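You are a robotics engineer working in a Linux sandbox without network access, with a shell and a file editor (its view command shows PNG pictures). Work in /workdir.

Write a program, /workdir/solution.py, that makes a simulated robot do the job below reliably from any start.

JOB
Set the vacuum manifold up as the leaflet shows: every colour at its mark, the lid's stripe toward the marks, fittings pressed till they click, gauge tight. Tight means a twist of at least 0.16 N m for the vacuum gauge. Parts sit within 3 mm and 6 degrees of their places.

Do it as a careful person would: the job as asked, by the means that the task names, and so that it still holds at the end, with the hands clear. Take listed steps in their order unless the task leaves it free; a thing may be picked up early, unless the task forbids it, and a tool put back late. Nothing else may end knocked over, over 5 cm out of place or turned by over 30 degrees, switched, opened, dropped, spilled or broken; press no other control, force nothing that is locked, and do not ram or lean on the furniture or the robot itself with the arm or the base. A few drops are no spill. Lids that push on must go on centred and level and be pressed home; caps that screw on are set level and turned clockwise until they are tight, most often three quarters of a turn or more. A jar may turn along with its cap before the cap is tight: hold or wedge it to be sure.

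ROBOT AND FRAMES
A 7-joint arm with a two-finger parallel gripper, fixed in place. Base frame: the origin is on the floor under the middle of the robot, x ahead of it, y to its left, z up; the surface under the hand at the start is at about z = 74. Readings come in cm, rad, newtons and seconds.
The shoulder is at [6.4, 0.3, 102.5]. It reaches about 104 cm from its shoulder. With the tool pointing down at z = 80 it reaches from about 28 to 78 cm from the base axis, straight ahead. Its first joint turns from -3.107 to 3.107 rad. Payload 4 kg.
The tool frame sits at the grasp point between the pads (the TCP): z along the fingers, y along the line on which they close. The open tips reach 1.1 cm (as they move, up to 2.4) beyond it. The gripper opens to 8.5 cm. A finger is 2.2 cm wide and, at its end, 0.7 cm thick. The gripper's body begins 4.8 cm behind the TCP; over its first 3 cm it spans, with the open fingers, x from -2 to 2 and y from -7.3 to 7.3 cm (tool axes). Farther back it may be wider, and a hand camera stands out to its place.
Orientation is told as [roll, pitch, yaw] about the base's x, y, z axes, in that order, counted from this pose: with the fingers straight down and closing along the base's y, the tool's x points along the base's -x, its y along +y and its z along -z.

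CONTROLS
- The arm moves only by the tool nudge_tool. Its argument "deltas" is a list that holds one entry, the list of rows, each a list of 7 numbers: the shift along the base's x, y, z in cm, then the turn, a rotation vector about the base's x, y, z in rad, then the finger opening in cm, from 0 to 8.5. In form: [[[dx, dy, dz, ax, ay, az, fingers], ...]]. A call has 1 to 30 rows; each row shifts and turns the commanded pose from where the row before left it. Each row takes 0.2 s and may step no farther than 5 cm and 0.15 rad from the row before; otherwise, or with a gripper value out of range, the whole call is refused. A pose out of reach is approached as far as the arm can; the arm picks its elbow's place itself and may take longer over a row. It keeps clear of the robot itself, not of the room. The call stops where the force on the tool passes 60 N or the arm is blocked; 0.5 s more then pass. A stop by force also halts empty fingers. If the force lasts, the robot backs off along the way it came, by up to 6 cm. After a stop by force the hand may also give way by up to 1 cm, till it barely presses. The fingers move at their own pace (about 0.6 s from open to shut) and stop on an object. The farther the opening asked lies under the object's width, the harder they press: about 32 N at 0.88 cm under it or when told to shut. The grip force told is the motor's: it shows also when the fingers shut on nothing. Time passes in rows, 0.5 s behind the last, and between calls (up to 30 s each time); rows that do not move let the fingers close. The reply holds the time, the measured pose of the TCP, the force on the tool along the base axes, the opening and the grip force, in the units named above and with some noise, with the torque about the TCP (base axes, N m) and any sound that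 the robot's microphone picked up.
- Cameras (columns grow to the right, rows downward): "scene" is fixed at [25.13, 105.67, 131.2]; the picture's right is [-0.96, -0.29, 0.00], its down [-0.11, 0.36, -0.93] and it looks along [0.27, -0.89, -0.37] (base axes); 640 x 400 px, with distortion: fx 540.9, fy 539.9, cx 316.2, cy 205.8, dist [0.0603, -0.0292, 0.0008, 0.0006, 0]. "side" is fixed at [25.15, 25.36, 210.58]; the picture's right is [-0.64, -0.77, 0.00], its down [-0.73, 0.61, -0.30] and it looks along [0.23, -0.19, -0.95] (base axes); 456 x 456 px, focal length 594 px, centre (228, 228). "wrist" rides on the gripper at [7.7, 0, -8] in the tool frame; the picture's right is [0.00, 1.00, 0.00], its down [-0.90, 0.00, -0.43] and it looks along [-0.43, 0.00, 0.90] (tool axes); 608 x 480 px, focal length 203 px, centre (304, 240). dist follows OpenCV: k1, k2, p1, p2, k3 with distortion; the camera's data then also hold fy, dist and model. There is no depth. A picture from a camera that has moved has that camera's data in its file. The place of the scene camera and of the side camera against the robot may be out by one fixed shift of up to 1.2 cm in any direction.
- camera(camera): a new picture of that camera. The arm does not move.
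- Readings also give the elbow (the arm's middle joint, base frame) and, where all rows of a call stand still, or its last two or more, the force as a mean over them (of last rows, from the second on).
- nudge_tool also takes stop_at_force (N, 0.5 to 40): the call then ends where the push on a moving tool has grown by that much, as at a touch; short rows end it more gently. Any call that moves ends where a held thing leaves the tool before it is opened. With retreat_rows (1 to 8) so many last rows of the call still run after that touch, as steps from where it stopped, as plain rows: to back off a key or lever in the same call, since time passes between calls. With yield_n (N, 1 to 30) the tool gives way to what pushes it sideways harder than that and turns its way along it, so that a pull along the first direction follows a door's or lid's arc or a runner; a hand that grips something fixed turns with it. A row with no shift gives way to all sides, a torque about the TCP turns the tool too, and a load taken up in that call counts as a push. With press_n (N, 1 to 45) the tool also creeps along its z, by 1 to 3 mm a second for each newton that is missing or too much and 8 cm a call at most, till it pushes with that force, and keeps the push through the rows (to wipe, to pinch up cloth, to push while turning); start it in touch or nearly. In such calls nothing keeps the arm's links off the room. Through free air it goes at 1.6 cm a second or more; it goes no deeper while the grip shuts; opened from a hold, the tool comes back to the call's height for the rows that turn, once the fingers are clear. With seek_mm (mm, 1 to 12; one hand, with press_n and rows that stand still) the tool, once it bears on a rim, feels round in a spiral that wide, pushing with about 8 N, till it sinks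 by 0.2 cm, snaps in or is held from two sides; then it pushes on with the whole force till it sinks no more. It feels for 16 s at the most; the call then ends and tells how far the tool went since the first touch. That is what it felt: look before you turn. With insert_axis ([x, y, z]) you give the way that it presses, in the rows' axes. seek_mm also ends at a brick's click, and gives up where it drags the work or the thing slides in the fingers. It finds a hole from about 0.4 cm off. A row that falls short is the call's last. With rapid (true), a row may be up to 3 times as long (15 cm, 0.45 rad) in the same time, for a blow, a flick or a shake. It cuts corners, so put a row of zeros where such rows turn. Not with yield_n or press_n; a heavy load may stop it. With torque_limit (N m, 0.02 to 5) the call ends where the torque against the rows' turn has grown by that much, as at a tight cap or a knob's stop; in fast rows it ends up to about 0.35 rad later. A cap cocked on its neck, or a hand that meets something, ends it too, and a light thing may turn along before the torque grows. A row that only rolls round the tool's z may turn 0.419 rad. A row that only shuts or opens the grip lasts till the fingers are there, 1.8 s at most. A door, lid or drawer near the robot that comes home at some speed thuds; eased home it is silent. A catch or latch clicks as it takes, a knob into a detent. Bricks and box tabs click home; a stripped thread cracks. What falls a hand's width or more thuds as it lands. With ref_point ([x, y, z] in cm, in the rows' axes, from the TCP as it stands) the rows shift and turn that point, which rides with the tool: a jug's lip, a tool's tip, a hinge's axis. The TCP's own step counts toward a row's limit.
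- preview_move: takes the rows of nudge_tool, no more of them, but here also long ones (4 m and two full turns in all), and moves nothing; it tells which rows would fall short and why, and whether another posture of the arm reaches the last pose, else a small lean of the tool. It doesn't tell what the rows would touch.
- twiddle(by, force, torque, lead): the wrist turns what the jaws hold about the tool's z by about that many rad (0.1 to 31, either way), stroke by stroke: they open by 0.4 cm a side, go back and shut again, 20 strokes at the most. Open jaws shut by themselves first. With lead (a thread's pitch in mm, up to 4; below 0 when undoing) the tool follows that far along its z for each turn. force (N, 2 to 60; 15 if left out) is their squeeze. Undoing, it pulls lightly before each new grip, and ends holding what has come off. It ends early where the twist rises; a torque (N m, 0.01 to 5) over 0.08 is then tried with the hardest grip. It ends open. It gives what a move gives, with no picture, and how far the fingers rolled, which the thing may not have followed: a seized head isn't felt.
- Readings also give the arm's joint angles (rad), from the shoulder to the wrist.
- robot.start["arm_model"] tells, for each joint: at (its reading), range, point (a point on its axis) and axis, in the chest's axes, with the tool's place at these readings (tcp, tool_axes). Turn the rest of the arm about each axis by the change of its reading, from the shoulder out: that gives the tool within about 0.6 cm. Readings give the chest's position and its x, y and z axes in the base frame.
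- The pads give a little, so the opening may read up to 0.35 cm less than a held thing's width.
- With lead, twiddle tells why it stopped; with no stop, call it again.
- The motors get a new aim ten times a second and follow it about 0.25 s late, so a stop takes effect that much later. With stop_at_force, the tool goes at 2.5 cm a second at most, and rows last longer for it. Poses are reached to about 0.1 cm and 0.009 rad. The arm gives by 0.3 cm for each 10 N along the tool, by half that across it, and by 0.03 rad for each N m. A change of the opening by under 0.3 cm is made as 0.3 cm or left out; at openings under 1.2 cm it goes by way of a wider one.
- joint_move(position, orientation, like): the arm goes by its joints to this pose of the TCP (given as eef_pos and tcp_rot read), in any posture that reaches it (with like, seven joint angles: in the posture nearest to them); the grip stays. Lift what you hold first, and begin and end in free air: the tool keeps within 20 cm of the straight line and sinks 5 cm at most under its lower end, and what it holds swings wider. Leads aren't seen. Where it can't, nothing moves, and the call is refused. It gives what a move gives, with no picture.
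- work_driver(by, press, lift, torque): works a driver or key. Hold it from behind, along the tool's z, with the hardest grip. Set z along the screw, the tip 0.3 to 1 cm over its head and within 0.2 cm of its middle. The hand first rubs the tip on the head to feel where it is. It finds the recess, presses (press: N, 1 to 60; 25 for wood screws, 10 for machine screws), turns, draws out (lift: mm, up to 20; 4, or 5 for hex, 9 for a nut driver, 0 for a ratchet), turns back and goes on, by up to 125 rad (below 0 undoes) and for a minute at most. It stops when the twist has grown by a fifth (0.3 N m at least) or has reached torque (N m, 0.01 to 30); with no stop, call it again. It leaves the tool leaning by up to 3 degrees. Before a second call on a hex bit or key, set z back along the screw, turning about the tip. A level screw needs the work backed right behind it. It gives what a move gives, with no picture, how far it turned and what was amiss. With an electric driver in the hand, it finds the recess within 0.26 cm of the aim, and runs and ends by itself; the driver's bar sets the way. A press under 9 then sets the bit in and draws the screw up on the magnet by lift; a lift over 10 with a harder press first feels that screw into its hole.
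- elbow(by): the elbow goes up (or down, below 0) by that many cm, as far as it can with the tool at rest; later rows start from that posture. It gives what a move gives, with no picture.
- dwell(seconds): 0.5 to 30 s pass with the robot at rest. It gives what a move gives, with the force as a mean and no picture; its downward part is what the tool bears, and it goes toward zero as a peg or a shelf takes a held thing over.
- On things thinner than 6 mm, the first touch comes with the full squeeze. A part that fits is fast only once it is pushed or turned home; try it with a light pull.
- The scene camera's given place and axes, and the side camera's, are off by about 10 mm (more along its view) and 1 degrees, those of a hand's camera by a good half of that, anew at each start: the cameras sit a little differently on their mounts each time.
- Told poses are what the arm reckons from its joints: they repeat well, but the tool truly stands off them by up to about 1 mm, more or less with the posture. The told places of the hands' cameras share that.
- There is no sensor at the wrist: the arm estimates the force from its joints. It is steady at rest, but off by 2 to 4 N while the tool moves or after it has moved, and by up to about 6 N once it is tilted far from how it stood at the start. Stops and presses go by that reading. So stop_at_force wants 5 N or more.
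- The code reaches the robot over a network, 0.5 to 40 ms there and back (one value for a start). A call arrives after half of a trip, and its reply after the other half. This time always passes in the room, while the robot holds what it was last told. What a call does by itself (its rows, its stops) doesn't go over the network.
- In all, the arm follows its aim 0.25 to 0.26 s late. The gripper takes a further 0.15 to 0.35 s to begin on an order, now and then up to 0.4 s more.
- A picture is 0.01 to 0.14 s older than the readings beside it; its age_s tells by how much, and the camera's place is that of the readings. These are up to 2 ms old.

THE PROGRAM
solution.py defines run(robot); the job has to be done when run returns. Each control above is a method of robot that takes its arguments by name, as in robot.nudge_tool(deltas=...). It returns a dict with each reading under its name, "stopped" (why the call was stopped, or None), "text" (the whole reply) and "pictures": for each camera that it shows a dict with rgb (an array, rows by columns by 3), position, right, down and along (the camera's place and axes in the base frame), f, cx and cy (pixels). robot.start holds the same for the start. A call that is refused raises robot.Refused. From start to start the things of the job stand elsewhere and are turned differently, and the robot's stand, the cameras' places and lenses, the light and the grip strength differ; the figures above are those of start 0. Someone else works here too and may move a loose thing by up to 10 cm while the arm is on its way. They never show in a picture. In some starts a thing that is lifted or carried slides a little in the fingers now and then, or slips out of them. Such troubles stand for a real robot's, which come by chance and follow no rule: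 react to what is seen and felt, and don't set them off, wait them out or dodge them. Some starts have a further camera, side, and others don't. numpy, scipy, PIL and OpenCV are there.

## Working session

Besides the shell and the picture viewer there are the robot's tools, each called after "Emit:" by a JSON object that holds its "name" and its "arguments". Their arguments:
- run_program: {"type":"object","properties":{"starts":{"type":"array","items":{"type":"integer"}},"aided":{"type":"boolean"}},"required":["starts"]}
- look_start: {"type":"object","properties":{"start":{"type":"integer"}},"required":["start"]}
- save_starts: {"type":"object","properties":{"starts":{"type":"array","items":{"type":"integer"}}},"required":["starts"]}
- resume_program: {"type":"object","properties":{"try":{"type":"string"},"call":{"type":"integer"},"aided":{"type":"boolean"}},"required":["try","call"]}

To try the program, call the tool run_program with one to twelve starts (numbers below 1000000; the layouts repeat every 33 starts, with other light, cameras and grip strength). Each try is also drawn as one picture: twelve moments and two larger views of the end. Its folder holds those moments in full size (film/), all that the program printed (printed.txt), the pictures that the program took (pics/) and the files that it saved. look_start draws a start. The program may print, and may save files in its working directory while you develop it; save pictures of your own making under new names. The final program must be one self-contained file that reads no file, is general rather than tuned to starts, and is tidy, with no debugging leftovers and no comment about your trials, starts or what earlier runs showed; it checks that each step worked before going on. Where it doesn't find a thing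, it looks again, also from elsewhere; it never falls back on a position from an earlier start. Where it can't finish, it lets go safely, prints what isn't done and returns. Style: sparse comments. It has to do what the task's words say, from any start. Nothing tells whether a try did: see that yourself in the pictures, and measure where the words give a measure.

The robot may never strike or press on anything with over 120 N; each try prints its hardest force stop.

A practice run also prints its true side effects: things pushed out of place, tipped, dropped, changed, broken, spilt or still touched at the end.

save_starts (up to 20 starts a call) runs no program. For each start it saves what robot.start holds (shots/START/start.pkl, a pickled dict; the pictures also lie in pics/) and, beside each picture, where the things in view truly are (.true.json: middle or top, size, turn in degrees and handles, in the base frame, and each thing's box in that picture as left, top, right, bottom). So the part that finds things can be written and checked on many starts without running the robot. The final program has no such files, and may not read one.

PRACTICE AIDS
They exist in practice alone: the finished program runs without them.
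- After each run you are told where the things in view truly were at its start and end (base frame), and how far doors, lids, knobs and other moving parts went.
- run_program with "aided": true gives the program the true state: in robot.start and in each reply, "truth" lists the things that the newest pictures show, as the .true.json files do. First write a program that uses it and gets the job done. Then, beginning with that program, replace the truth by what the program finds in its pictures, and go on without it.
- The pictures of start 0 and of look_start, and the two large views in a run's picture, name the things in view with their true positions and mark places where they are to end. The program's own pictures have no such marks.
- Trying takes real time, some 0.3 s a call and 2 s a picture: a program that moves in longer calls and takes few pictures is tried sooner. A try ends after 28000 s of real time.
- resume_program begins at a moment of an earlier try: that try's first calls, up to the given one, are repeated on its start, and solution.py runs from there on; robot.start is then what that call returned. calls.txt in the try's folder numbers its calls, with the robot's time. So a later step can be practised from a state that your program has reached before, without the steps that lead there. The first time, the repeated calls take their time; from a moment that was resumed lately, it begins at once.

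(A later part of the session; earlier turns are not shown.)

```bash
cd /workdir; ls; wc -l src/*.py; cat dev/mk.sh; cat dev/sub.py
```

```text
__pycache__
dev
lg.sh
mont.py
pics
pr.sh
runs
shots
sm.sh
solution.py
src
start0
tr.py
v
vp.py
    89 src/a_head.py
   110 src/b_const.py
   271 src/c_vision.py
   363 src/d_models.py
   179 src/e_arm.py
   403 src/f_find.py
   429 src/g_job.py
   472 src/h_steps.py
     9 src/z_main.py
  2325 total
#!/bin/bash
# mk.sh UPTO [resume state]
cd /workdir/dev; R=None; [ -n "$2" ] && R="'$(ls /workdir/runs/$2*/state_$3.pkl)'"
(cat ../src/[a-y]_*.py; echo "UPTO=$1; RESUME=$R"; cat z_dbg.py ${RUN:-z_run.py}) > /workdir/solution.py; python3 -m py_compile /workdir/solution.py
def sub(f,a,b,n=1):
    f='/workdir/'+f; s=open(f).read(); assert s.count(a)>=1,(f,a); open(f,'w').write(s.replace(a,b) if n==0 else s.replace(a,b,n))
def between_(f,a,b,new):
    f='/workdir/'+f; s=open(f).read(); i=s.index(a); j=s.index(b,i) if b else len(s); open(f,'w').write(s[:i]+new+s[j:])
A,B,C,D,E,F,G,H=['src/'+n+'.py' for n in 'a_head b_const c_vision d_models e_arm f_find g_job h_steps'.split()]
```

```bash
cd /workdir; cat src/h_steps.py | head -420
```

```text
class Job(Hand):
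    """The leaflet's steps."""

    def sight(self, seat, view):
        """Refines the place of a seat's parent from a picture taken just over it. Tells whether it is still about there."""
        scene, there = self.scene, True
        chain = [t for t in (scene.parts_tray, scene.tank, scene.rack, scene.lid) if seat.parent.rides_on(t)]
        for thing in chain:
            riders = [t for t in scene.things if t.keys and t.rides_on(thing)] * (thing is scene.lid)
            model = thing.dressed(riders) if thing is scene.lid else thing.model
            blockers = scene.blockers(thing, self.held, scene.tank, *riders) + self.load()
            result = fit_flat(model, thing.pose, [view], shift=0.15, rise=0.06, spin=0.01, reaches=(6, 4, 2.5, 1.5), blockers=blockers)
            if result.count > 40 and result.score < 1.3 * thing.sure:
                wider = fit_flat(model, thing.pose, [view], shift=0.6, spin=0.04, reaches=(16, 10, 6, 4, 2.5, 1.5), blockers=blockers)
                result = wider if wider.score > 1.3 * result.score else result
            log("  sight", thing.name, "%.2f %d" % (result.score, result.count), result.x[[0, 1, 2, 5]] * (1, 1, 1, 57.3) if result.count else 0)  #DBG
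            if result.count > 40:
                there = result.score > thing.sure
                if there and (thing is chain[-1] or np.hypot(*result.x[:2]) > 0.25):
                    scene.place(thing, result.pose + -result.x[2] * Z)
        return there

    def hover(self, seat, gap):
        """Sets the held thing upright just over its seat, by pictures of both."""
        arm = self.arm
        for _ in range(3):
            view = self.look()
            self.check_hold(view)
            if not self.sight(seat, view):
                self.rise(arm.aim.p[2] + 3)
                self.check_tank()
                self.carry(seat.target())
                view = self.look()
                if not self.sight(seat, view):
                    raise Setback("its place is not to be seen")
            now = arm.pose * self.hold
            if len(seat.yaws) < 3:
                want = min(seat.target().poses, key=lambda pose: abs(wrap(pose.yaw - now.yaw)))
            else:
                want = Pose(seat.pose.p, align(now.R[:, 2], Z) @ now.R)
            want += (seat.depth + gap) * Z
            error = now.twist_to(want)
            log("  hover error", error)  #DBG
            self.move(arm.exact(want * self.hold.inv()), step=0.5, swing=0.05, stop_at_force=12)
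            if np.linalg.norm(error[:2]) < 0.2 and np.linalg.norm(error[3:]) < 0.04:
                break
        self.move(arm.exact(want * self.hold.inv()), step=0.5)

    def offset(self, seat):
        """The held thing's distance beside its seat, and its height over it."""
        off = (self.arm.pose * self.hold).p - seat.pose.p
        return np.hypot(*off[:2]), off[2]

    def where(self, seat):  #DBG
        now = self.arm.pose * self.hold  #DBG
        return "%s tilt %s F %s" % ((now.p - seat.pose.p) @ seat.pose.R, (now.R[:2, 2] * 57.3).round(1), self.arm.force)  #DBG

    def push(self, force, rows=2, **options):
        """Presses straight down, giving way to the side load that the last press built up."""
        arm = self.arm
        aside = 0.015 * (arm.force - self.idle) * (1, 1, 0) * (arm.force[2] - self.idle[2] > 6)
        if arm.send([arm.aim + aside] * rows, press_n=float(force), insert_axis=[0, 0, -1], **options):
            arm.aim = arm.pose + -(arm.force - self.idle) * (0.015, 0.015, 0.06)
        log("  push", force, options, {k: v for k, v in arm.reply.items() if k not in KNOWN})  #DBG

    def probe(self, seat):
        """Taps round the expected place of a narrow hole till the held thing's tip drops in. Tells whether it has."""
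        arm, over, rim = self.arm, self.arm.pose + (self.arm.pose * self.hold).twist_to(seat.pose)[:3] * (1, 1, 0), 0.0
        spots = lattice(*[np.arange(-0.4, 0.41, 0.04)] * 2, [0]).reshape(-1, 3)
        sight = unit((arm.pose(self.lens.mount.p) - seat.pose.p) * (1, 1, 0))
        chance = np.exp(-(spots @ sight) ** 2 / 0.07 - (spots @ np.cross(Z, sight)) ** 2 / 0.025) * (np.linalg.norm(spots, axis=1) < 0.42)
        caught = np.linalg.norm(spots[:, None] - spots, axis=2) < 0.11
        for tap in range(14):
            if tap:
                goal = over + spots[(caught @ chance).argmax()]
                self.move(arm.aim + 0.4 * Z, arm.exact(goal), step=0.4)
                self.move(arm.exact(goal))
            arm.move(arm.aim + -(self.offset(seat)[1] + 0.45) * Z, step=0.12, stop_at_force=5)
            log("  tap", self.where(seat), bool(arm.stopped))  #DBG
            if self.offset(seat)[1] < max(rim, LUER) - 0.42:
                return self.offset(seat)[1] > -0.33
            rim = self.offset(seat)[1] if tap == 0 else min(rim, self.offset(seat)[1])
            touch = ((arm.pose * self.hold).p - seat.pose.p) * (1, 1, 0)
            chance *= 1 - 0.9 * np.exp(-(np.linalg.norm(spots - touch, axis=1) / 0.11) ** 4)
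        return False

    def lower(self, seat, attempt):
        """Lowers the held thing into a wide opening, and feels for it if it bears on the rim. Tells whether it is in."""
        arm, deep = self.arm, seat.depth > 2
        arm.move(arm.aim + -(0.45 + min(seat.depth + 0.05, 1.6)) * Z, step=0.2 if deep else 0.15, stop_at_force=6)
        log("  lowered", self.where(seat), bool(arm.stopped))  #DBG
        if self.offset(seat)[1] > seat.depth - 0.35 or deep and arm.stopped:
            self.push(6, seek_mm=(2 if self.held.keys else 3) + 0.5 * attempt)
            log("  sought", self.where(seat))  #DBG
        aside, height = self.offset(seat)
        if height > max(seat.depth - 0.35, 0.2) or aside > (0.9 if seat.parent is self.scene.parts_tray else 0.45):
            return False
        if deep and height > 0.3:
            arm.move(arm.aim + -(height - 0.4) * Z, step=0.4, stop_at_force=8)
            arm.move(arm.aim + -(self.offset(seat)[1] + 0.3) * Z, step=0.15, stop_at_force=6)
            log("  down", self.where(seat), bool(arm.stopped))  #DBG
        return self.offset(seat)[1] < max(0.6, seat.spare + 0.1)

    def insert(self, seat):
        arm, narrow = self.arm, seat.depth == LUER
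        for attempt in range(2 if narrow else 4):
            self.hover(seat, 0.45)
            self.idle = arm.force
            log("  over", self.where(seat))  #DBG
            if self.probe(seat) if narrow else self.lower(seat, attempt):
                return
            self.move(arm.aim + (seat.depth + 0.8 - self.offset(seat)[1]) * Z, step=0.4)
        raise Setback("it does not go in")

    def bring(self, thing, views, seat):
        """Sets a thing into a seat, if there is a grip for that. A plug or column held from above is pressed home at once."""
        scene = self.scene
        choice = self.choose(thing, thing.grips(), seat.target())
        if not choice:
            return False
        self.take(thing, views, *choice)
        if thing is scene.lid:
            self.check_tank()
        self.carry(seat.target())
        self.insert(seat)
        if thing is scene.lid:
            self.press(seat, (12,))
        fast = seat.depth == LUER and (self.press(seat) if thing not in scene.stopcocks and self.hold.R[2, 2] < -0.95 else self.arm.clicked)
        self.let_go()
        if fast:
            self.settle(thing)
        return True

    def holes(self, thing, shunned=None):
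        """Free holes of the tray in which a column can stand, the roomiest first."""
        tray = self.scene.parts_tray
        loose = self.scene.obstacles(thing, tray)
        seats = [Seat(tray, (x, y, 1.4), top - 1.4, spare=1.3) for x, _, top in BARS[1:] for y in BAR_HOLES if tray.pose]
        loose.floor, space = -99, {seat: 0.0 for seat in seats}
        for seat in seats:
            space[seat] = loose.gap(seat.pose(np.outer(np.arange(seat.depth, 8), Z)), 5)
            if shunned:
                space[seat] *= min(1, np.linalg.norm(seat.pose.p - shunned.centre) / 16) ** 2
        return sorted((s for s in seats if space[s] > 1.6), key=lambda s: 0.02 * np.linalg.norm(s.pose.p[:2]) - space[s])[:3]

    def goals(self, thing):
        """Where a thing goes next: a lying column is first stood up in the tray, to be taken from above."""
        return self.holes(thing) if thing in self.scene.columns and not thing.upright else [thing.seat]

    def rests(self, thing):
        """Poses in which a thing can lie on a bare part of the table, well in reach."""
        scene = self.scene
        obstacles = scene.obstacles(thing)
        size = max(thing.length / 2, 2) if thing.keys else 10
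        spots = scene.ground.bare[(scene.ground.bare[:, :2] % 2 == 0).all(1)]
        spots = spots[np.abs(np.linalg.norm(spots[:, :2], axis=1) - 52) < 16]
        space = np.array([min(obstacles.solids and min(s.distance(p + 0.5 * Z) for s in obstacles.solids), scene.ground.margin(p) - 1, size + 5) for p in spots])
        poses = []
        for spot in spots[np.argsort(-space + 0.03 * np.linalg.norm(spots - thing.centre, axis=1))[:1 if thing.keys else 12]]:
            for yaw in deg(np.arange(0, 360, 15)):
                if thing.keys:
                    side = heading(thing.pose.R[2]) if not thing.upright else 0
                    pose = Pose(spot + (thing.radius + 0.1) * Z, turn(Z * yaw) @ turn(-Y * PI / 2) @ turn(-Z * side)) * Pose(-np.array(thing.pivot))
                else:
                    pose = flat(spot, yaw)
                points = pose(thing.hull())
                if Obstacles(obstacles.solids, 0).gap(points) > 1.2 and scene.ground.margin(points).min() > 1:
                    poses.append(pose)
        return poses

    def shift(self, thing, views):
        """Lays a thing where it can be taken well, if there is a grip for that."""
        before, poses = thing.pose, []
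        for pose in self.rests(thing) if self.takes(thing, thing.spare_grips()) else ():
            thing.pose = pose
            goals = [seat.target() for seat in self.goals(thing)[:1] if seat.ready]
            for grip, _ in self.takes(thing, sorted(thing.grips(), key=lambda g: g.cost)[:24])[:4]:
                if reachable(pose * grip.pose) and all(self.puts(thing, grip.pose, grip.width, goal) for goal in goals):
                    poses.append(pose)
                    break
        thing.pose = before
        choice = self.choose(thing, thing.spare_grips(), Target(poses))
        if not choice:
            return False
        self.take(thing, views, *choice)
        self.set_down(self.carry(Target(poses)))
        return True

    def set_down(self, end):
        arm = self.arm
        self.check_grip()
        self.idle = arm.force
        if arm.move(arm.exact(end + 1 * Z), step=0.5, stop_at_force=7):
            arm.move(arm.exact(end + -0.1 * Z), step=0.2, stop_at_force=6)
        if arm.pose.p[2] > end.p[2] + 0.6:
            self.push(6, seek_mm=3)
            arm.move(Pose(np.r_[arm.pose.p[:2], end.p[2]], arm.aim.R), step=0.3, stop_at_force=6)
        self.let_go()

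    def reach_from_above(self, thing, views):
        """Sets the open fingers round a seated thing along its axis; at a stopcock, with the camera over the wing."""
        facing = thing.pose.yaw if thing in self.scene.stopcocks else heading(thing.centre - SHOULDER)
        for grip, opening in sorted(self.takes(thing, thing.top_grips()), key=lambda o: abs(wrap((thing.pose * o[0].pose).yaw - facing))):
            tool = thing.pose * grip.pose
            for way, _ in plans(self.arm.q, self.arm.aim, tool + 3.5 * Z, self.clearance(opening), [tool]):
                self.reach(thing, views, grip, opening, way)
                return grip
        raise Setback("no grip from above")

    def tighten(self):
        """Screws the held gauge in. Tells whether it has become tight."""
        arm = self.arm
        for _ in range(6):
            arm.read(self.robot.twiddle(by=12.0, force=15, torque=0.22, lead=1.0))
            log("  twiddle", arm.pose.p, arm.stopped, arm.reply["fingers rolled"])  #DBG
            if "torque asked" in arm.reply["text"]:
                return True
        return False

    def press(self, seat, forces=(15, 24, 30, 36, 44)):
        """Presses the held thing ever harder till it clicks, then eases off. Tells whether it clicked."""
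        start = self.offset(seat)[1]
        for force in forces:
            if not self.arm.clicked and self.offset(seat)[1] > start - 0.9:
                self.push(force, 7)
                log("  pressed", force, self.where(seat))  #DBG
        self.push(max(self.idle[2], 0) + 3, 8)
        log("  eased", self.where(seat))  #DBG
        return self.arm.clicked

    def wing_error(self, pose):
        """The turn that would make a stopcock's wing point toward the marks."""
        return wrap(self.scene.tank.pose.yaw - PI / 2 - pose.yaw)

    def rolls(self, *angles):
        """Tool poses for turning the hand about its plumb line by one angle after another, if the wrist can do that."""
        aim, totals = self.arm.aim, np.cumsum((0,) + angles)
        poses = [Pose(aim.p, turn(Z * a) @ aim.R) for a, b in zip(totals, totals[1:]) for a in np.linspace(a, b, 4)[1:]]
        return poses if track(self.arm.q, poses) is not None else None

    def see_wing(self, thing):
        """Takes a stopcock's pose from a picture of it between the open fingers, and centres these on it. Tells how far the wing is from the camera's side."""
        arm, view = self.arm, self.look()
        place = np.r_[thing.pose.p[:2], thing.seat.pose.p[2]]
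        blockers = in_the_way(self.scene.blockers(thing), [view], thing.centre, 2)
        fits = [fit_flat(thing.model, flat(place, arm.pose.yaw + a), [view], shift=0.15, rise=0.04, spin=0.3, reaches=(8, 5, 3, 2, 1.5, 1.5), spacing=1, blockers=blockers)
                for a in np.arange(0, 6.2, PI / 8)]
        best = max(fits, key=lambda f: f.count * (f.score - 0.25))
        log("  wing %.1f (was %.1f) score %.2f %d" % (np.degrees(best.pose.yaw), np.degrees(thing.pose.yaw), best.score, best.count), best.pose.p - arm.pose.p)  #DBG
        thing.pose = best.pose
        axis = arm.pose(Z * (finger_tip(thing.width) - 0.4))
        self.move(arm.exact(arm.pose + np.clip(thing.pose.p - axis, -0.25, 0.25) * (1, 1, 0)), step=0.3)
        return wrap(thing.pose.yaw - arm.pose.yaw)

    def turn_wing(self, thing, grip):
        """Finds the wing of the stopcock between the open fingers, grips it and turns the wing toward the marks."""
        for _ in range(3):
            aside = self.see_wing(thing)
            if abs(aside) < 0.42:
                break
            self.move(*next(filter(None, (self.rolls(aside - a * np.sign(aside)) for a in (0, 0.3, 2 * PI))), [self.arm.aim]))
        else:
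            raise Setback("its wing is not to be seen")
        error = self.wing_error(thing.pose)
        first = next((a for a in sorted(np.arange(-3, 3.1, 0.25), key=abs) if self.rolls(a, error + 0.1 * np.sign(error))), 0)
        if first:
            self.move(*self.rolls(first))
        self.shut(thing, grip)
        for _ in range(2):
            error = self.wing_error(self.arm.pose * self.hold)
            log("  turn %.1f" % np.degrees(error), first)  #DBG
            if abs(error) > 0.01:
                self.move(*self.rolls(error) or [self.arm.aim])
        if abs(self.wing_error(self.arm.pose * self.hold)) > 0.03:
            raise Setback("its wing cannot be turned")

    def fasten(self, thing, views):
        """Takes a seated thing from above, and screws it tight or turns it right and presses it home."""
        grip = self.reach_from_above(thing, views)
        if thing in self.scene.stopcocks:
            self.turn_wing(thing, grip)
        else:
            self.shut(thing, grip)
        self.idle = self.arm.force
        fast = self.tighten() if thing is self.scene.gauge else self.press(thing.seat)
        self.let_go()
        if not fast:
            raise Setback("it does not go home")
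        self.settle(thing)

    def settle(self, thing):
        """Notes that a thing is in its place for good."""
        if thing is self.scene.rack and np.cos(thing.pose.yaw - self.scene.tank.pose.yaw) < 0:
            thing.pose = thing.pose * flat((0, 0, 0), PI)
        if thing.seat.depth == LUER:
            thing.pose = flat(thing.seat.pose.p - 0.05 * Z, thing.pose.yaw)
        thing.done = True

    def advance(self, thing):
        """Looks at a thing and does what it needs next."""
        scene, seat = self.scene, thing.seat
        views = self.find(thing)
        log("  at", thing.pose.p, thing.pose.R[:, 2], "yaw %.1f" % np.degrees(thing.pose.yaw), "merit %.2f" % thing.merit, "seat", seat.pose.p)  #DBG
        if not seat.holds(thing, thing.pose):
            if not (any(self.bring(thing, views, goal) for goal in self.goals(thing)) or self.shift(thing, views) or self.make_room(thing)):
                raise Setback("no grip")
        elif thing.keys and thing not in scene.tubes:
            self.fasten(thing, views)
        else:
            self.settle(thing)

    def hindrances(self, thing):
        """The fewest loose things that stand in the way of taking a thing."""
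        loose = [t for t in self.scene.things if t.keys and t.pose and not t.done and t is not thing]
        alone = {t: Obstacles(t.solids(t.pose), -99) for t in loose if np.linalg.norm(t.centre - thing.centre) < 18}
        options = []
        for grip, _ in self.takes(thing, thing.spare_grips(), loose):
            tools = [thing.pose * grip.pose + h * Z for h in (0, 1.5, 3.5)]
            if reachable(tools[0]):
                options.append([t for t in alone if min(alone[t].hand_gap(tool, min(grip.width + 0.4, OPEN), 0.3) for tool in tools) < 0.25])
        options.sort(key=len)
        return list(dict.fromkeys(t for option in options for t in option))

    def slide(self, thing, way, wanted):
        """How far a thing has to slide one way, with what lies before it, till a wanted one can be gripped; and the poses of them all then."""
        scene = self.scene
        lying, fixed = scene.lying, scene.obstacles(*scene.lying)
        poses = {t: t.pose for t in lying}
        moving, allowed = [thing], {t: min(0, fixed.gap(t.body + 0.2 * Z)) - 0.25 for t in lying}
        try:
            for distance in np.arange(1.0, 18):
                for t in moving:
                    t.pose += way
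                    if fixed.gap(t.body + 0.2 * Z) < allowed[t] or scene.ground.margin(t.body).min() < 3:
                        return None
                    moving += [u for u in lying if u not in moving and Obstacles(t.solids(t.pose), -99).gap(u.body) < 0.5]
                for t in set(moving) & set(wanted):
                    others = scene.obstacles(t)
                    if any(others.hand_gap(t.pose * g.pose + 0.4 * Z, g.width + 1) > 0.4 and reachable(t.pose * g.pose) for g in wanted[t]):
                        return distance + 0.7, {t: t.pose for t in moving}
        finally:
            for t in lying:
                t.pose = poses[t]

    def strokes(self, thing, way, distance):
        """Straight strokes of the fingertips that push a thing one way, each with its cost."""
        scene, middle = self.scene, thing.body.mean(0)
        fixed, everything, alone = scene.obstacles(*scene.lying), scene.obstacles(), Obstacles(thing.solids(thing.pose), -99)
        for spin, lean, aside, floor in product(range(4), deg([0, 7, 14]), (0, -0.4, 0.4, -0.8, 0.8), (TABLE, TABLE + TRAY_TOP)):
            R = aimed(heading(way) + spin * PI / 2, lean, heading(middle - SHOULDER))
            tool = Pose(middle + aside * np.cross(Z, way) - finger_tip(FORK) * R[:, 2], R)
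            tool += (floor + 0.2 - tool(hand_points(FORK)[0])[:, 2].min()) * Z
            back = next((s for s in np.arange(0, 7, 0.3) if alone.hand_gap(tool + -s * way, FORK) > 0.5), 0)
            start, end = tool + -back * way, tool + (distance + 0.6 - back) * way
            if back > 1 and reachable(start) and reachable(end):
                gaps = [everything.hand_gap(start + h * Z, FORK, 0.5) for h in (0, 1.5, 3.5)] + [fixed.hand_gap(pose, FORK, 0.5) for pose in sample([start, end], 1.0)]
                if min(gaps) > 0.18:
                    yield 0.2 * distance + abs(aside) + 2 * lean + 0.3 * (spin % 2) + 3 * max(0, 0.38 - min(gaps)) + floor - TABLE, start, end

    def shoves(self, things):
        """The pushes that free one of the things, the best first."""
        wanted = {t: sorted(rough_grips(t), key=lambda g: g.cost + (g.width > 4))[:60] for t in things if t in self.scene.lying}
        options = []
        for thing, angle in product(wanted, np.arange(16) * PI / 8 + (self.scene.parts_tray.pose or Pose()).yaw):
            distance, after = self.slide(thing, level(angle), wanted) or (0, None)
            if after:
                options += [(cost + 0.5 * len(after), start, end, after) for cost, start, end in self.strokes(thing, level(angle), distance)]
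        return [option[1:] for option in sorted(options, key=lambda o: o[0]) if not self.shunned(option[1])]

    def shove(self, things):
        """Pushes things along with the fingertips to where one of them can be gripped."""
        arm = self.arm
        for start, end, after in self.shoves(things)[:30]:
            for way, _ in plans(arm.q, arm.aim, start + 3.5 * Z, self.clearance(FORK), [start, end, end + 3.5 * Z]):
                log("  shove", [t.name for t in after], start.p, end.p - start.p)  #DBG
                self.failed.append(start)
                self.set_fingers(FORK)
                self.move(*way)
                self.move(arm.exact(start + 1.2 * Z), step=1.2)
                self.move(arm.exact(start), step=0.3, stop_at_force=8)
                arm.move(arm.exact(end), step=0.5, stop_at_force=10)
                log("  shoved", arm.pose.p - end.p, arm.force, arm.stopped)  #DBG
                self.move(arm.aim + 0.4 * unit(start.p - end.p), step=0.4)
                self.move(arm.aim + 4 * Z, step=1.5)
                for thing, pose in after.items():
                    thing.pose = pose + (arm.pose.p - end.p) * (1, 1, 0)
                return True
        return False

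    def make_room(self, thing):
        """Moves a loose thing out of the way of another, or else pushes them to where there is room."""
        queue = self.hindrances(thing)
        log("  hindered by", [t.name for t in queue])  #DBG
        for other in queue:
            standing = other in self.scene.columns and other.upright
            if standing or self.takes(other, other.spare_grips()):
                views = self.find(other)
                if any(self.bring(other, views, hole) for hole in self.holes(other, thing)) if standing else self.shift(other, views):
                    return True
            queue += [t for t in self.hindrances(other) if t not in queue and t is not thing]
        return self.shove([thing] + queue)

    def easiest(self, things):
        known = sorted((t for t in things if t.pose), key=lambda t: (not t.seat.holds(t, t.pose), not t.upright))
        tests = (lambda t: t.upright or self.takes(t, t.grips()), lambda t: self.takes(t, t.spare_grips()))
        return next((t for test in tests for t in known if test(t)), (known + things)[0])

    def work(self, things):
        """Installs the things of one step, the easiest first. Tells whether all are in."""
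        trouble = Counter()
        while True:
            todo = [t for t in things if not t.done and t.seat.ready and trouble[t] < TRIES]
            if not todo:
                return all(t.done for t in things)
            least = min(trouble[t] for t in todo)
            thing = self.easiest([t for t in todo if trouble[t] < least + 1])
            trouble[thing] += 0.2
            try:
```

```bash
cd /workdir; sed -n 420,480p src/h_steps.py; cat src/z_main.py; cat src/g_job.py
```

```text
            try:
                log(thing.name, "trouble %.1f" % trouble[thing])  #DBG
                self.advance(thing)
                mark(self, thing.name + " True") if thing.done else 0  #DBG
            except self.troubles as setback:
                log("  SETBACK", setback if isinstance(setback, Setback) else traceback.format_exc())  #DBG
                trouble[thing] += 2 if not thing.pose else 1
                self.recover()

    def put_back(self):
        """Returns the held thing to where it was taken, or else sets it down where it is."""
        arm = self.arm
        try:
            home = self.held.pose * self.hold.inv()
            if np.linalg.norm((home.p - arm.pose.p)[:2]) > 1:
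                self.rise(arm.aim.p[2] + 3)
                home = self.carry(Target([self.held.pose], self.lifted))
            self.set_down(home)
        except Setback:
            if self.holding():
                lowest = (arm.pose * self.hold)(self.held.hull())[:, 2].min()
                arm.move(arm.pose + (TABLE - lowest) * Z, step=0.4, stop_at_force=6)
                self.let_go()

    def recover(self):
        """Frees the hand after a setback."""
        arm = self.arm
        if self.holding():
            with suppress(*self.troubles):
                self.put_back()
        if self.held:
            self.held.pose = self.held.last = None
        self.held, self.hold = None, None
        arm.stay(1, grip=max(arm.grip, arm.opening + 0.6))
        with suppress(*self.troubles):
            self.rise(min(arm.pose.p[2] + 7, 100))

    def begin(self):
        """Finds the things. Tells whether that worked."""
        for _ in range(3):
            try:
                self.survey()
                return True
            except self.troubles:
                log("  SETBACK", traceback.format_exc())  #DBG
                self.recover()
        return False

    def end(self):
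        with suppress(*self.troubles):
            self.rest()
        left = [thing.name for step in self.scene.steps for thing in step if not thing.done]
        print("Not done: " + ", ".join(left) if left else "The manifold is set up.")


def run(robot):
    job = Job(robot)
    if job.begin():
        for things in job.scene.steps:
            if not job.work(things):
                break
    job.end()
# ---------------------------------------------------------------- the job

HOME = Pose((50, 0, 103), aimed(0, 0.25, 0))
TRIES = 6
FORK = 0.6  # the fingers' opening for pushing


class Setback(Exception):
    """A step went wrong and has to be begun again."""


class Hand:
    """Looking, taking and carrying."""

    def __init__(self, robot):
        self.robot, self.arm, self.lens, self.scene = robot, Arm(robot), Lens(), Scene()
        self.held, self.hold, self.grip, self.width, self.lifted, self.slid = None, None, None, 0.0, 0.0, None
        self.troubles = (Setback, robot.Refused, ValueError)
        self.rounds, self.doubted, self.idle, self.failed = 0, np.zeros(3), np.zeros(3), []

    def look(self):
        view = View(self.robot.camera(camera="wrist")["pictures"]["wrist"], self.arm.opening, self.lens)
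        self.lens.offsets.append(view.tool.twist_to(self.arm.pose))
        view.tool = view.tool.moved(np.median(self.lens.offsets, 0))
        return view

    def clearance(self, *openings, thing=None, hold=None):
        """A function that tells how far the hand, and a thing held in it, keep from everything else."""
        obstacles = self.scene.obstacles(thing)
        load = hold(thing.hull()) if hold else None
        return lambda pose: min([obstacles.hand_gap(pose, o) for o in openings] + ([obstacles.gap(pose(load))] if hold else []))

    def move(self, *poses, **options):
        if not self.arm.move(*poses, **options):
            raise Setback(self.arm.stopped)

    def set_fingers(self, opening):
        """Opens or closes the empty fingers, after rising till they have room for it."""
        arm = self.arm
        if abs(opening - arm.opening) > 0.15:
            gap = self.clearance(*np.linspace(arm.opening, opening, 4))
            self.rise(arm.aim.p[2] + next((h for h in range(12) if gap(arm.aim + h * Z) > 0.7), 12))
            arm.stay(1, grip=opening)

    def go(self, goal, easy=False):
        """Moves to a pose by a clear way, if there is one."""
        gap = self.clearance(self.arm.opening, thing=self.held, hold=self.hold)
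        if reachable(goal) and gap(goal) > 0.9:
            for way, q in plans(self.arm.q, self.arm.aim, goal, gap):
                if not easy or abs(q[4]) < 1.5 and abs(q[2]) < 0.9:
                    self.move(*way)
                    return True
        return False

    def rise(self, height=100.0):
        for shift in (Z * (height - self.arm.aim.p[2]), Z * 0.6 * (height - self.arm.aim.p[2]) - 5 * X, 4 * Z, Z):
            if self.arm.aim.p[2] < height and track(self.arm.q, [self.arm.aim + shift]) is not None:
                self.move(self.arm.aim + shift)

    def rest(self):
        """Takes up the posture from which the table is reached best."""
        self.rise()
        high = HOME + 4 * Z
        self.go(Pose(high.p, self.arm.aim.R)) or self.go(high)
        q = postures(high, np.zeros(1))[0]
        if not self.arm.jump(high, q[np.abs(q[:, 4]).argmin()]):
            raise Setback("no way to the rest pose")
        self.arm.stay(2, grip=OPEN)

    def peer(self, points, eyes, costs):
        """Takes a picture of the points from the cheapest camera place that can be reached."""
        if not self.held:
            self.set_fingers(OPEN)
        outward = heading(points.mean(0) - SHOULDER)
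        turns = np.array([self.arm.aim.R] + [aimed(outward + deg(spin), deg(lean), outward) for lean in (0, 15, 30, 45) for spin in range(-150, 151, 30)])
        rays = np.einsum("rji,epj->erpi", turns @ self.lens.mount.R, points[None] - eyes[:, None])
        u, v = np.moveaxis(rays[..., :2] / np.maximum(rays[..., 2:], 0.1), -1, 0)
        hidden = (np.abs(u) > 1.3) | (v < -1.05) | (v > 0.12)
        for solid in self.held.opaque(self.hold) if self.held else ():
            hidden |= solid.hides(self.lens.mount(rays), self.lens.mount.p)
        places = eyes[:, None] - turns @ self.lens.mount.p
        reach = np.linalg.norm(places - HAND * turns[:, :, 2] - SHOULDER, axis=2)
        cost = np.add.outer(costs, [0.25 * np.linalg.norm(rotvec(R @ self.arm.aim.R.T)) + 0.4 * (1 + R[2, 2]) for R in turns])
        cost += 4 * hidden.mean(2) + 0.3 * np.hypot(u.mean(2), v.mean(2) + 0.35) + 99 * (np.abs(reach - 49) > 22)
        for _ in range(2):
            gap = self.clearance(self.width, thing=self.held, hold=self.hold) if self.held else self.clearance(OPEN, 5.0, 1.0)
            tries = 0
            for e, r in zip(*np.unravel_index(np.argsort(cost, None)[:400], cost.shape)):
                pose = Pose(places[e, r], turns[r])
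                if tries < 12 and cost[e, r] < 90 and gap(pose) > 1.0:
                    tries += 1
                    if self.go(pose, easy=not self.held):
                        return self.look()
            if not self.held:
                self.rest()
        raise Setback("no place to look from")

    def look_at(self, thing, others=()):
        """A close picture of a thing, from another side than the other views."""
        points = thing.pose(thing.hull())
        points = points[::len(points) // 24 + 1]
        standing = bool(thing.keys) and thing.upright
        winged = thing in self.scene.stopcocks and thing.seat.holds(thing, thing.pose)
        distance, tilt = (9.5, 22) if winged else (12.5, 32 if standing else 18) if thing.keys else (19, 22)
        blockers = [b for b in self.scene.blockers(thing) if b.distance(thing.centre) < 14]
        eyes, costs = [], []
        for slope, azimuth in product((10, 20, 30, 42), range(0, 360, 30)):
            ray = level(deg(azimuth)) * np.sin(deg(slope)) + Z * np.cos(deg(slope))
            hidden = np.any([b.hides(points, thing.centre + ray * distance) for b in blockers] + [np.zeros(len(points))], 0).mean()
            apart = min([np.linalg.norm(np.cross(ray, unit(v.eye.p - thing.centre))) for v in others], default=1)
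            behind = winged * (1 - np.cos(deg(azimuth) - thing.pose.yaw))
            for stretch in (1, 1.25, 1.6):
                eyes.append(thing.centre + ray * distance * stretch)
                costs.append(3 * hidden + abs(slope - tilt) / 40 + 1.5 * (stretch - 1) + 4 * max(0, 0.6 - apart) + behind)
        return self.peer(points, np.array(eyes), np.array(costs))

    def look_down(self, point, height, size):
        """A picture of a square of the table, from about above it."""
        shifts = lattice([-8, -4, 0], [-3, 0, 3], [0, 3, 7]).reshape(-1, 3)
        return self.peer(point + corners((-size, -size, 0), (size, size, 0)), point + height * Z + shifts, np.linalg.norm(shifts, axis=1) / 6)

    def area(self, centre=None, size=0):
        if centre is not None:
            return centre[0] - size, centre[0] + size, centre[1] - size, centre[1] + size
        x, y, _ = self.scene.tank.pose.p
        return x - 32, x + 30, y - 62, y + 62

    def scan(self):
        """Pictures of the whole working area; each round takes them from other places."""
        x, y, _ = self.scene.tank.pose.p + 5 * level(2.4 * self.rounds) * (self.rounds > 0)
        self.rounds += 1
        return [self.look_down(np.array((x + dx, y + dy, TABLE)), 29, 12) for dx, dy in ((-6, 40), (-4, 19), (-12, 0), (-4, -22), (0, -44))]

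    def scan_tray(self):
        tray = self.scene.parts_tray.pose
        side = 1 if self.rounds % 2 else -1
        spots = [(-4, 6 * side), (4, -6 * side), (4, 6 * side), (12, 7 * side), (12, -5 * side)] + [(20, 6), (20, -6), (9, 14), (9, -14)] * (self.rounds > 1)
        return [self.look_down(tray((x, y, 1)), 19.5, 7) for x, y in spots] if tray else []

    def survey(self):
        scene = self.scene
        self.look_first()
        marks = scene.tank.pose((0, MARK_Y, MARK_Z))
        views = self.views
        self.find_table(views)
        for spin, lean, toward, back in ((110, 5, 0, (7, 0, 14.5)), (60, 30, 90, (4, 0, 16.5)), (-60, 30, -90, (4, 0, 16.5)), (-120, 10, 0, (7, 0, 14.5))):
            R = aimed(deg(spin), deg(lean), deg(toward))
            if any(self.go(drawn_in(Pose(marks - R @ back + rise * Z, R))) for rise in (0, 3, 6)):
                views.append(self.look())
        scene.tank.pose = calibrate(self.lens, scene.tank.pose, views)
        near = list(views)
        views += self.scan()
        self.find_table(views)
        scene.search([t for t in scene.things[2:] if not t.keys or t in scene.tubes], views, self.area())
        R = aimed(0, deg(5), 0)
        if any(self.go(drawn_in(Pose(marks - R @ (8, 0, height), R))) for height in range(5, 14)):
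            views.append(self.look())
            scene.tank.pose = calibrate(self.lens, scene.tank.pose, near + views[-1:])
        views += self.scan_tray()
        scene.search(scene.things[2:], views, self.area(), keen=0.08)

    def find_table(self, views):
        """Finds the table top, and the leaflet that stands behind the tank."""
        scene = self.scene
        x, y, _ = scene.tank.pose.p
        scene.ground = Ground(views)
        scene.search([scene.leaflet], views, (x + 7, x + 25, y - 30, y + 30))

    def look_first(self):
        View(self.robot.start["pictures"]["wrist"], self.arm.opening, self.lens)
        self.rest()
        self.views = []
        for shift in ((0, 0, 0), (4, -14, -2), (4, 14, -2), (-6, 0, 3)):
            if self.go(HOME + shift):
                self.views.append(self.look())
                self.scene.tank.pose = find_tank(self.views)
                if self.scene.tank.pose:
                    return
        raise Setback("the tank is not to be seen")

    def confirm(self, thing, views):
        """Fits a thing and its neighbours to new views; looks round it for those that are not where they were."""
        scene, centre = self.scene, thing.centre
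        lost = []
        for other in sorted((t for t in scene.things[2:] if t.pose and (t is thing or not t.done)), key=lambda t: bool(t.keys)):
            if other is thing or other.keys and np.linalg.norm(other.centre - centre) < 8 or not other.keys and other.solids(other.pose)[0].distance(centre) < 6:
                result = scene.refit(other, views, (8, 5, 3, 2, 1.5))
                if other is thing and merit(result) < thing.least + 0.15:
                    result = max(result, scene.refit(thing, views, (16, 12, 8, 5, 3, 2, 1.5)), key=merit)
                log("  refit", other.name, "%.2f %d" % (result.score, result.count), result.pose(other.pivot) - other.centre)  #DBG
                seated = other is thing and thing.keys and thing.seat.holds(thing, result.pose) and result.count > 40 and result.edges > 0.33
                if seated or merit(result) > other.least + 0.08 and (other is thing or result.count > 120):
                    other.pose, other.merit = result.pose, merit(result)
                elif other is thing or result.count > 200 and merit(result) < other.least - 0.1:
                    lost.append(other)
        unknown = [t for t in scene.things[2:] if t.keys and (not t.pose or t in lost or thing in lost and t.colour == thing.colour and not t.done
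                                                              and np.linalg.norm(t.centre - centre) < 8)]
        wanted = [t for t in lost if not t.keys] + unknown
        missing = scene.search(wanted, views, self.area(centre, 12)) if wanted else []
        log("  searched", [t.name for t in wanted], "missing", [t.name for t in missing]) if wanted else 0  #DBG
        if thing in missing:
            thing.last, thing.pose = thing.pose, None
        return bool(thing.pose) and np.linalg.norm(thing.centre - centre) < 2

    def hunt(self, thing):
        """Looks for a missing thing round where it was, then on the whole table, then in the tray."""
        scene, views = self.scene, []
        if thing.last:
            spot = np.r_[thing.last(thing.pivot)[:2], max(TABLE, thing.last.p[2] - 3)]
            views = [self.look_down(spot + 7 * level(self.rounds + k * 2 * PI / 3), 20, 7) for k in range(3)]
            scene.search([t for t in scene.things[2:] if not t.pose], views, self.area(spot, 14), keen=0.1)
        for scan in (self.scan, self.scan_tray)[:1 + bool(thing.keys)]:
            if not thing.pose:
                views += scan()
                self.follow_tank(views)
                scene.search([t for t in scene.things[2:] if not t.pose or not t.done], views, self.area(), keen=0.07 if scan == self.scan else 0.14)

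    def find(self, thing):
        """Makes sure where a thing is now. Gives the close views that show it."""
        for _ in range(4):
            if not thing.pose:
                self.hunt(thing)
            if thing.pose:
                views = [self.look_at(thing)]
                views.append(self.look_at(thing, views))
                if self.confirm(thing, views):
                    return views
        raise Setback("not found")

    def follow_tank(self, views):
        """Sees whether the tank has been moved, and if so takes its new place. Tells whether the views show it."""
        scene = self.scene
        result = fit_flat(MARKS, scene.tank.pose, views, reaches=(8, 5, 3, 2), blockers=scene.blockers(scene.tank, self.held) + self.load())
        pose = result.pose if merit(result) > 0.35 else find_tank(views)
        log("  tank %.2f" % merit(result), pose and pose.p - scene.tank.pose.p)  #DBG
        if pose and np.abs(pose.twist_to(scene.tank.pose) * (1, 1, 1, 0, 0, 10)).max() > 0.4:
            scene.place(scene.tank, pose)
        return bool(pose)

    def load(self):
        return self.held.opaque(self.arm.pose * self.hold) if self.held else []

    def check_tank(self):
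        """Looks at the marks, to be sure where the tank stands."""
        tank = self.scene.tank
        for height in (19, 27, 33):
            eyes = lattice([-6, 0, 6], [-8, -11, -14], [height, height + 3]).reshape(-1, 3)
            if self.follow_tank([self.peer(tank.pose([mark.centre for mark in MARKS]), tank.pose(eyes), np.abs(eyes[:, 1]) / 20)]):
                return
        raise Setback("the tank is not to be seen")

    def takes(self, thing, grips, without=()):
        """The grips that are clear and in reach, each with its opening, the best first."""
        obstacles, out = self.scene.obstacles(thing, *without), []
        for grip in grips:
            tool = thing.pose * grip.pose
            if 26 < np.linalg.norm(wrist(tool)) < 72.0:
                options = []
                for slack in (0.35, 0.7, 1.1, 1.8):
                    opening = min(grip.width + slack, OPEN)
                    gap = min(obstacles.hand_gap(tool, opening, 0.8), obstacles.hand_gap(tool, grip.width, 0.8) if slack < 0.4 else 1)
                    if gap < 0.18 or min(obstacles.hand_gap(tool + h * Z, opening, 0.2) for h in (0.7, 1.5, 2.5, 3.5)) < 0.18:
                        break
                    options.append((grip.cost + 3 * max(0, 0.32 - gap) + 1.2 * max(0, 0.9 - slack) + 0.1 * abs(slack - 1.1), opening))
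                if options:
                    out.append((*min(options), grip))
        return [(grip, opening) for _, opening, grip in sorted(out, key=lambda o: o[0])]

    def puts(self, thing, grip, width, target, least=0.1):
        """The tool poses that set a gripped thing at the target and can let go there, the best first."""
        obstacles, out = self.scene.obstacles(thing), []
        for pose in target.poses:
            tool = pose * grip
            q = [postures(end, np.zeros(1))[0] for end in (tool, tool + target.above * Z)]
            if len(q[0]) and len(q[1]) and tool.R[2, 2] < 0.05:
                gaps = [min(obstacles.hand_gap(tool + h * Z, width, 1.0), obstacles.hand_gap(tool + h * Z, width + 0.4, 1.0) + 0.15) for h in {0, target.spare}]
                ease = min(room(q[0]).max(), room(q[1]).max(), 0.5)
                if max(gaps) > least and ease > 0.1:
                    out.append((-5 * min(*gaps, 0.6) - 2 * ease + 0.3 * (1 - tool.R[:2, 2] @ unit(tool.p - SHOULDER)[:2]), tool))
        return [tool for _, tool in sorted(out, key=lambda o: o[0])]

    def lift_height(self, thing, tool, gap):
        return next((h for h in np.arange(3.0, 14) if gap(tool + h * Z) > 0.9), 14.0)

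    def shunned(self, tool, more=()):
        """Whether a tool pose is much like one that has been tried in vain."""
        return any(np.linalg.norm(tool.p - other.p) < 0.6 and np.linalg.norm(rotvec(tool.R @ other.R.T)) < 0.1 for other in [*self.failed, *more])

    def choose(self, thing, grips, target, tries=24):
        """A grip, its opening and the way to it, such that the thing can then be carried to the target."""
        seen = []
        for grip, opening in self.takes(thing, grips):
            tool = thing.pose * grip.pose
            ends = not self.shunned(tool, seen) and reachable(tool) and self.puts(thing, grip.pose, grip.width, target)
            if not ends:
                continue
            seen.append(tool)
            if len(seen) > tries:
                break
            laden = self.clearance(grip.width, thing=thing, hold=grip.pose.inv())
            lifted = tool + self.lift_height(thing, tool, laden) * Z
            for way, q in plans(self.arm.q, self.arm.aim, tool + 3.5 * Z, self.clearance(opening), [tool, lifted]):
                for end in ends[:8]:
                    if any(plans(q, lifted, end + target.above * Z, laden, [end])):
                        log("  grip", "cost %.2f" % grip.cost, "open %.2f" % opening, "lean %.0f" % np.degrees(between(tool.R[:, 2], -Z)), grip.pose.p, "axis", grip.pose.R[2], "tried", len(seen))  #DBG
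                        return grip, opening, way
        return None

    def reach(self, thing, views, grip, opening, way):
        """Sets the open fingers round a thing, after a last look at it."""
        arm, before = self.arm, thing.pose
        self.set_fingers(opening)
        self.move(*way)
        arm.stay(2)
        view = self.look()
        alone, result = (self.scene.refit(thing, v) for v in ([view], views + [view, view]))
        aside = np.linalg.norm(np.cross(alone.pose(thing.pivot) - thing.centre, unit(thing.centre - view.eye.p)))
        log("  last look %.2f %d aside %.2f, all %.2f" % (alone.edges, alone.count, aside, result.score), result.pose(thing.pivot) - thing.centre)  #DBG
        if alone.count < 30 or alone.edges > (0.22 if thing.keys else 0.6 * thing.least) and aside < 0.6:
            thing.pose = result.pose
        elif np.linalg.norm(self.doubted - thing.centre) > 0.4:
            self.doubted = thing.centre
            raise Setback("it has been moved")
        change = align(before.R[:, 2], thing.pose.R[:, 2]) if thing.keys else thing.pose.R @ before.R.T
        tool = Pose(thing.centre, change) * Pose(-before(thing.pivot)) * before * grip.pose
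        tool += max(0, 0.25 - self.scene.obstacles(thing).hand_gap(tool, grip.width, 0.5)) * Z
        self.failed.append(before * grip.pose)
        self.move(arm.exact(tool + 3 * Z), step=1.2)
        if self.scene.obstacles().hand_gap(tool + 1.2 * Z, opening) > 0.3:
            self.move(arm.exact(tool + 1.2 * Z), step=1.2)
        arm.move(arm.exact(tool), step=0.3, stop_at_force=9)
        log("  at grip", arm.pose.p - tool.p, arm.force, arm.stopped)  #DBG
        if arm.pose.p[2] > tool.p[2] + 0.25:
            raise Setback("the fingers met something")

    def take(self, thing, views, grip, opening, way):
        self.reach(thing, views, grip, opening, way)
        self.shut(thing, grip)
        self.lift()

    def shut(self, thing, grip):
        """Closes the fingers on a thing, which thereby lines up with the pads."""
        arm = self.arm
        arm.clicked = False
        arm.stay(1, grip=0)
        log("  shut %.2f of %.2f" % (arm.opening, grip.width), arm.reply["gripper_force"], arm.force, arm.stopped)  #DBG
        if arm.opening < 0.2 or abs(arm.opening - grip.width + 0.1) > 0.4 and not grip.rough:
            raise Setback("the grip is not right")
        self.failed.pop()
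        self.held, self.grip, self.width = thing, grip, arm.opening + 0.1 if grip.rough else grip.width
        self.hold = hold = arm.pose.inv() * thing.pose
        if grip.rough:
            return
        pinch = hold.inv()((0, 0, finger_tip(grip.width) - 0.7))
        if thing.keys:
            pinch, change = Z * pinch[2], align(hold.R[:, 2], hold.R[:, 2] * (1, 0, 1))
        else:
            k = np.abs(hold.R[1]).argmax()
            pinch[k], change = 0, align(hold.R[:, k], Y * np.sign(hold.R[1, k]))
        self.hold = Pose(hold(pinch) * (1, 0, 1), change) * Pose(-hold(pinch)) * hold

    def holding(self):
        return bool(self.held) and self.arm.opening > max(0.15, 0.15 if self.grip.rough else self.width - 0.5)

    def check_grip(self):
        if not self.holding():
            raise Setback("it has slipped out")

    def check_hold(self, view):
        """Refines where the held thing sits in the fingers; it may have slid."""
        self.check_grip()
        thing, own = self.held, copy(view)
        own.tool = Pose()
        pinch, hold = Z * (finger_tip(self.width) - 0.7), self.hold
        sight = unit((pinch - self.lens.mount.p) * (1, 0, 1))
        axes = np.c_[np.cross(Y, sight), Y, sight]

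        def place(x):
            return Pose(pinch + axes @ x[:3], turn(x[3:6])) * Pose(-pinch) * hold * flat((0, 0, 0), x[6])

        spin = thing.spin if thing.keys else 1e-4
        rock = 0.04 if thing in self.scene.columns and hold.R[2, 2] < -0.98 else 0.012
        firm = fit(thing.model, place, [0.08, 0.1, 0.04, rock, rock, 0.01, spin], [own], (5, 3, 2, 1.5))
        slid = fit(thing.model, place, [0.4, 0.1, 0.25, rock + 0.01, 0.12, 0.02, spin], [own], (14, 9, 6, 4, 2.5, 1.5))
        log("  hold firm %.2f %d" % (firm.score, firm.count), firm.x, "slid %.2f" % slid.score, slid.x)  #DBG
        self.hold = (slid if slid.score > 1.15 * firm.score + 0.03 + 0.2 * abs(slid.x[2] * bool(thing.keys)) else firm).pose

    def lift(self):
        """Lifts the held thing clear, and sees that it still sits well in the fingers."""
        arm, before = self.arm, self.hold
        self.lifted = self.lift_height(self.held, arm.aim, self.clearance(self.width, thing=self.held, hold=self.hold))
        self.idle = arm.force
        self.move(arm.aim + 1 * Z, step=0.4, stop_at_force=9)
        self.move(arm.aim + (self.lifted - 1) * Z, step=2)
        if self.grip.rough:
            self.width = arm.opening + 0.1
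            return self.check_grip()
        self.check_hold(self.look())
        pinch = Z * (finger_tip(self.width) - 0.7)
        slide = np.linalg.norm(self.hold(before.inv()(pinch)) - pinch)
        if slide > max(0.3, self.grip.contact - 0.7) and self.slid is not self.held:
            self.slid = self.held
            raise Setback("it slides in the fingers")

    def carry(self, target):
        """Brings the held thing over the target."""
        arm, thing = self.arm, self.held
        gap = self.clearance(self.width, thing=thing, hold=self.hold)
        for end in self.puts(thing, self.hold.inv(), self.width, target, -0.2):
            for way, _ in plans(arm.q, arm.aim, end + target.above * Z, gap, [end]):
                self.move(*way, step=3, swing=0.12)
                return end
        raise Setback("no way to carry it")

    def let_go(self):
        """Opens the fingers as far as there is room, and draws them back."""
        arm, thing = self.arm, self.held
        thing.pose, self.held, self.hold = arm.pose * self.hold, None, None
        others = self.scene.obstacles(thing)
        opening = max([self.width + 0.3] + [o for o in self.width + np.array([0.5, 0.7, 1.0, 1.4]) if o <= OPEN and others.hand_gap(arm.pose, o) > 0.3])
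        arm.stay(1, grip=opening)
        arm.stay(2)
        gap = self.clearance(opening)
        steps = [[arm.aim + d * h for h in np.arange(0.7, 12, 0.7)] for d in (Z, -arm.aim.R[:, 2], unit(Z - arm.aim.R[:, 2]))]
        steps = [s[:next((k for k in range(3, len(s)) if gap(s[k]) > 1.3), len(s)) + 1] for s in steps]
        way = max(steps, key=lambda s: min(gap(pose) for pose in s) - 9 * (track(arm.q, s[-1:]) is None))
        self.move(way[1], step=0.5)
        self.move(way[-1], step=1.5)
        arm.aim = arm.pose
```

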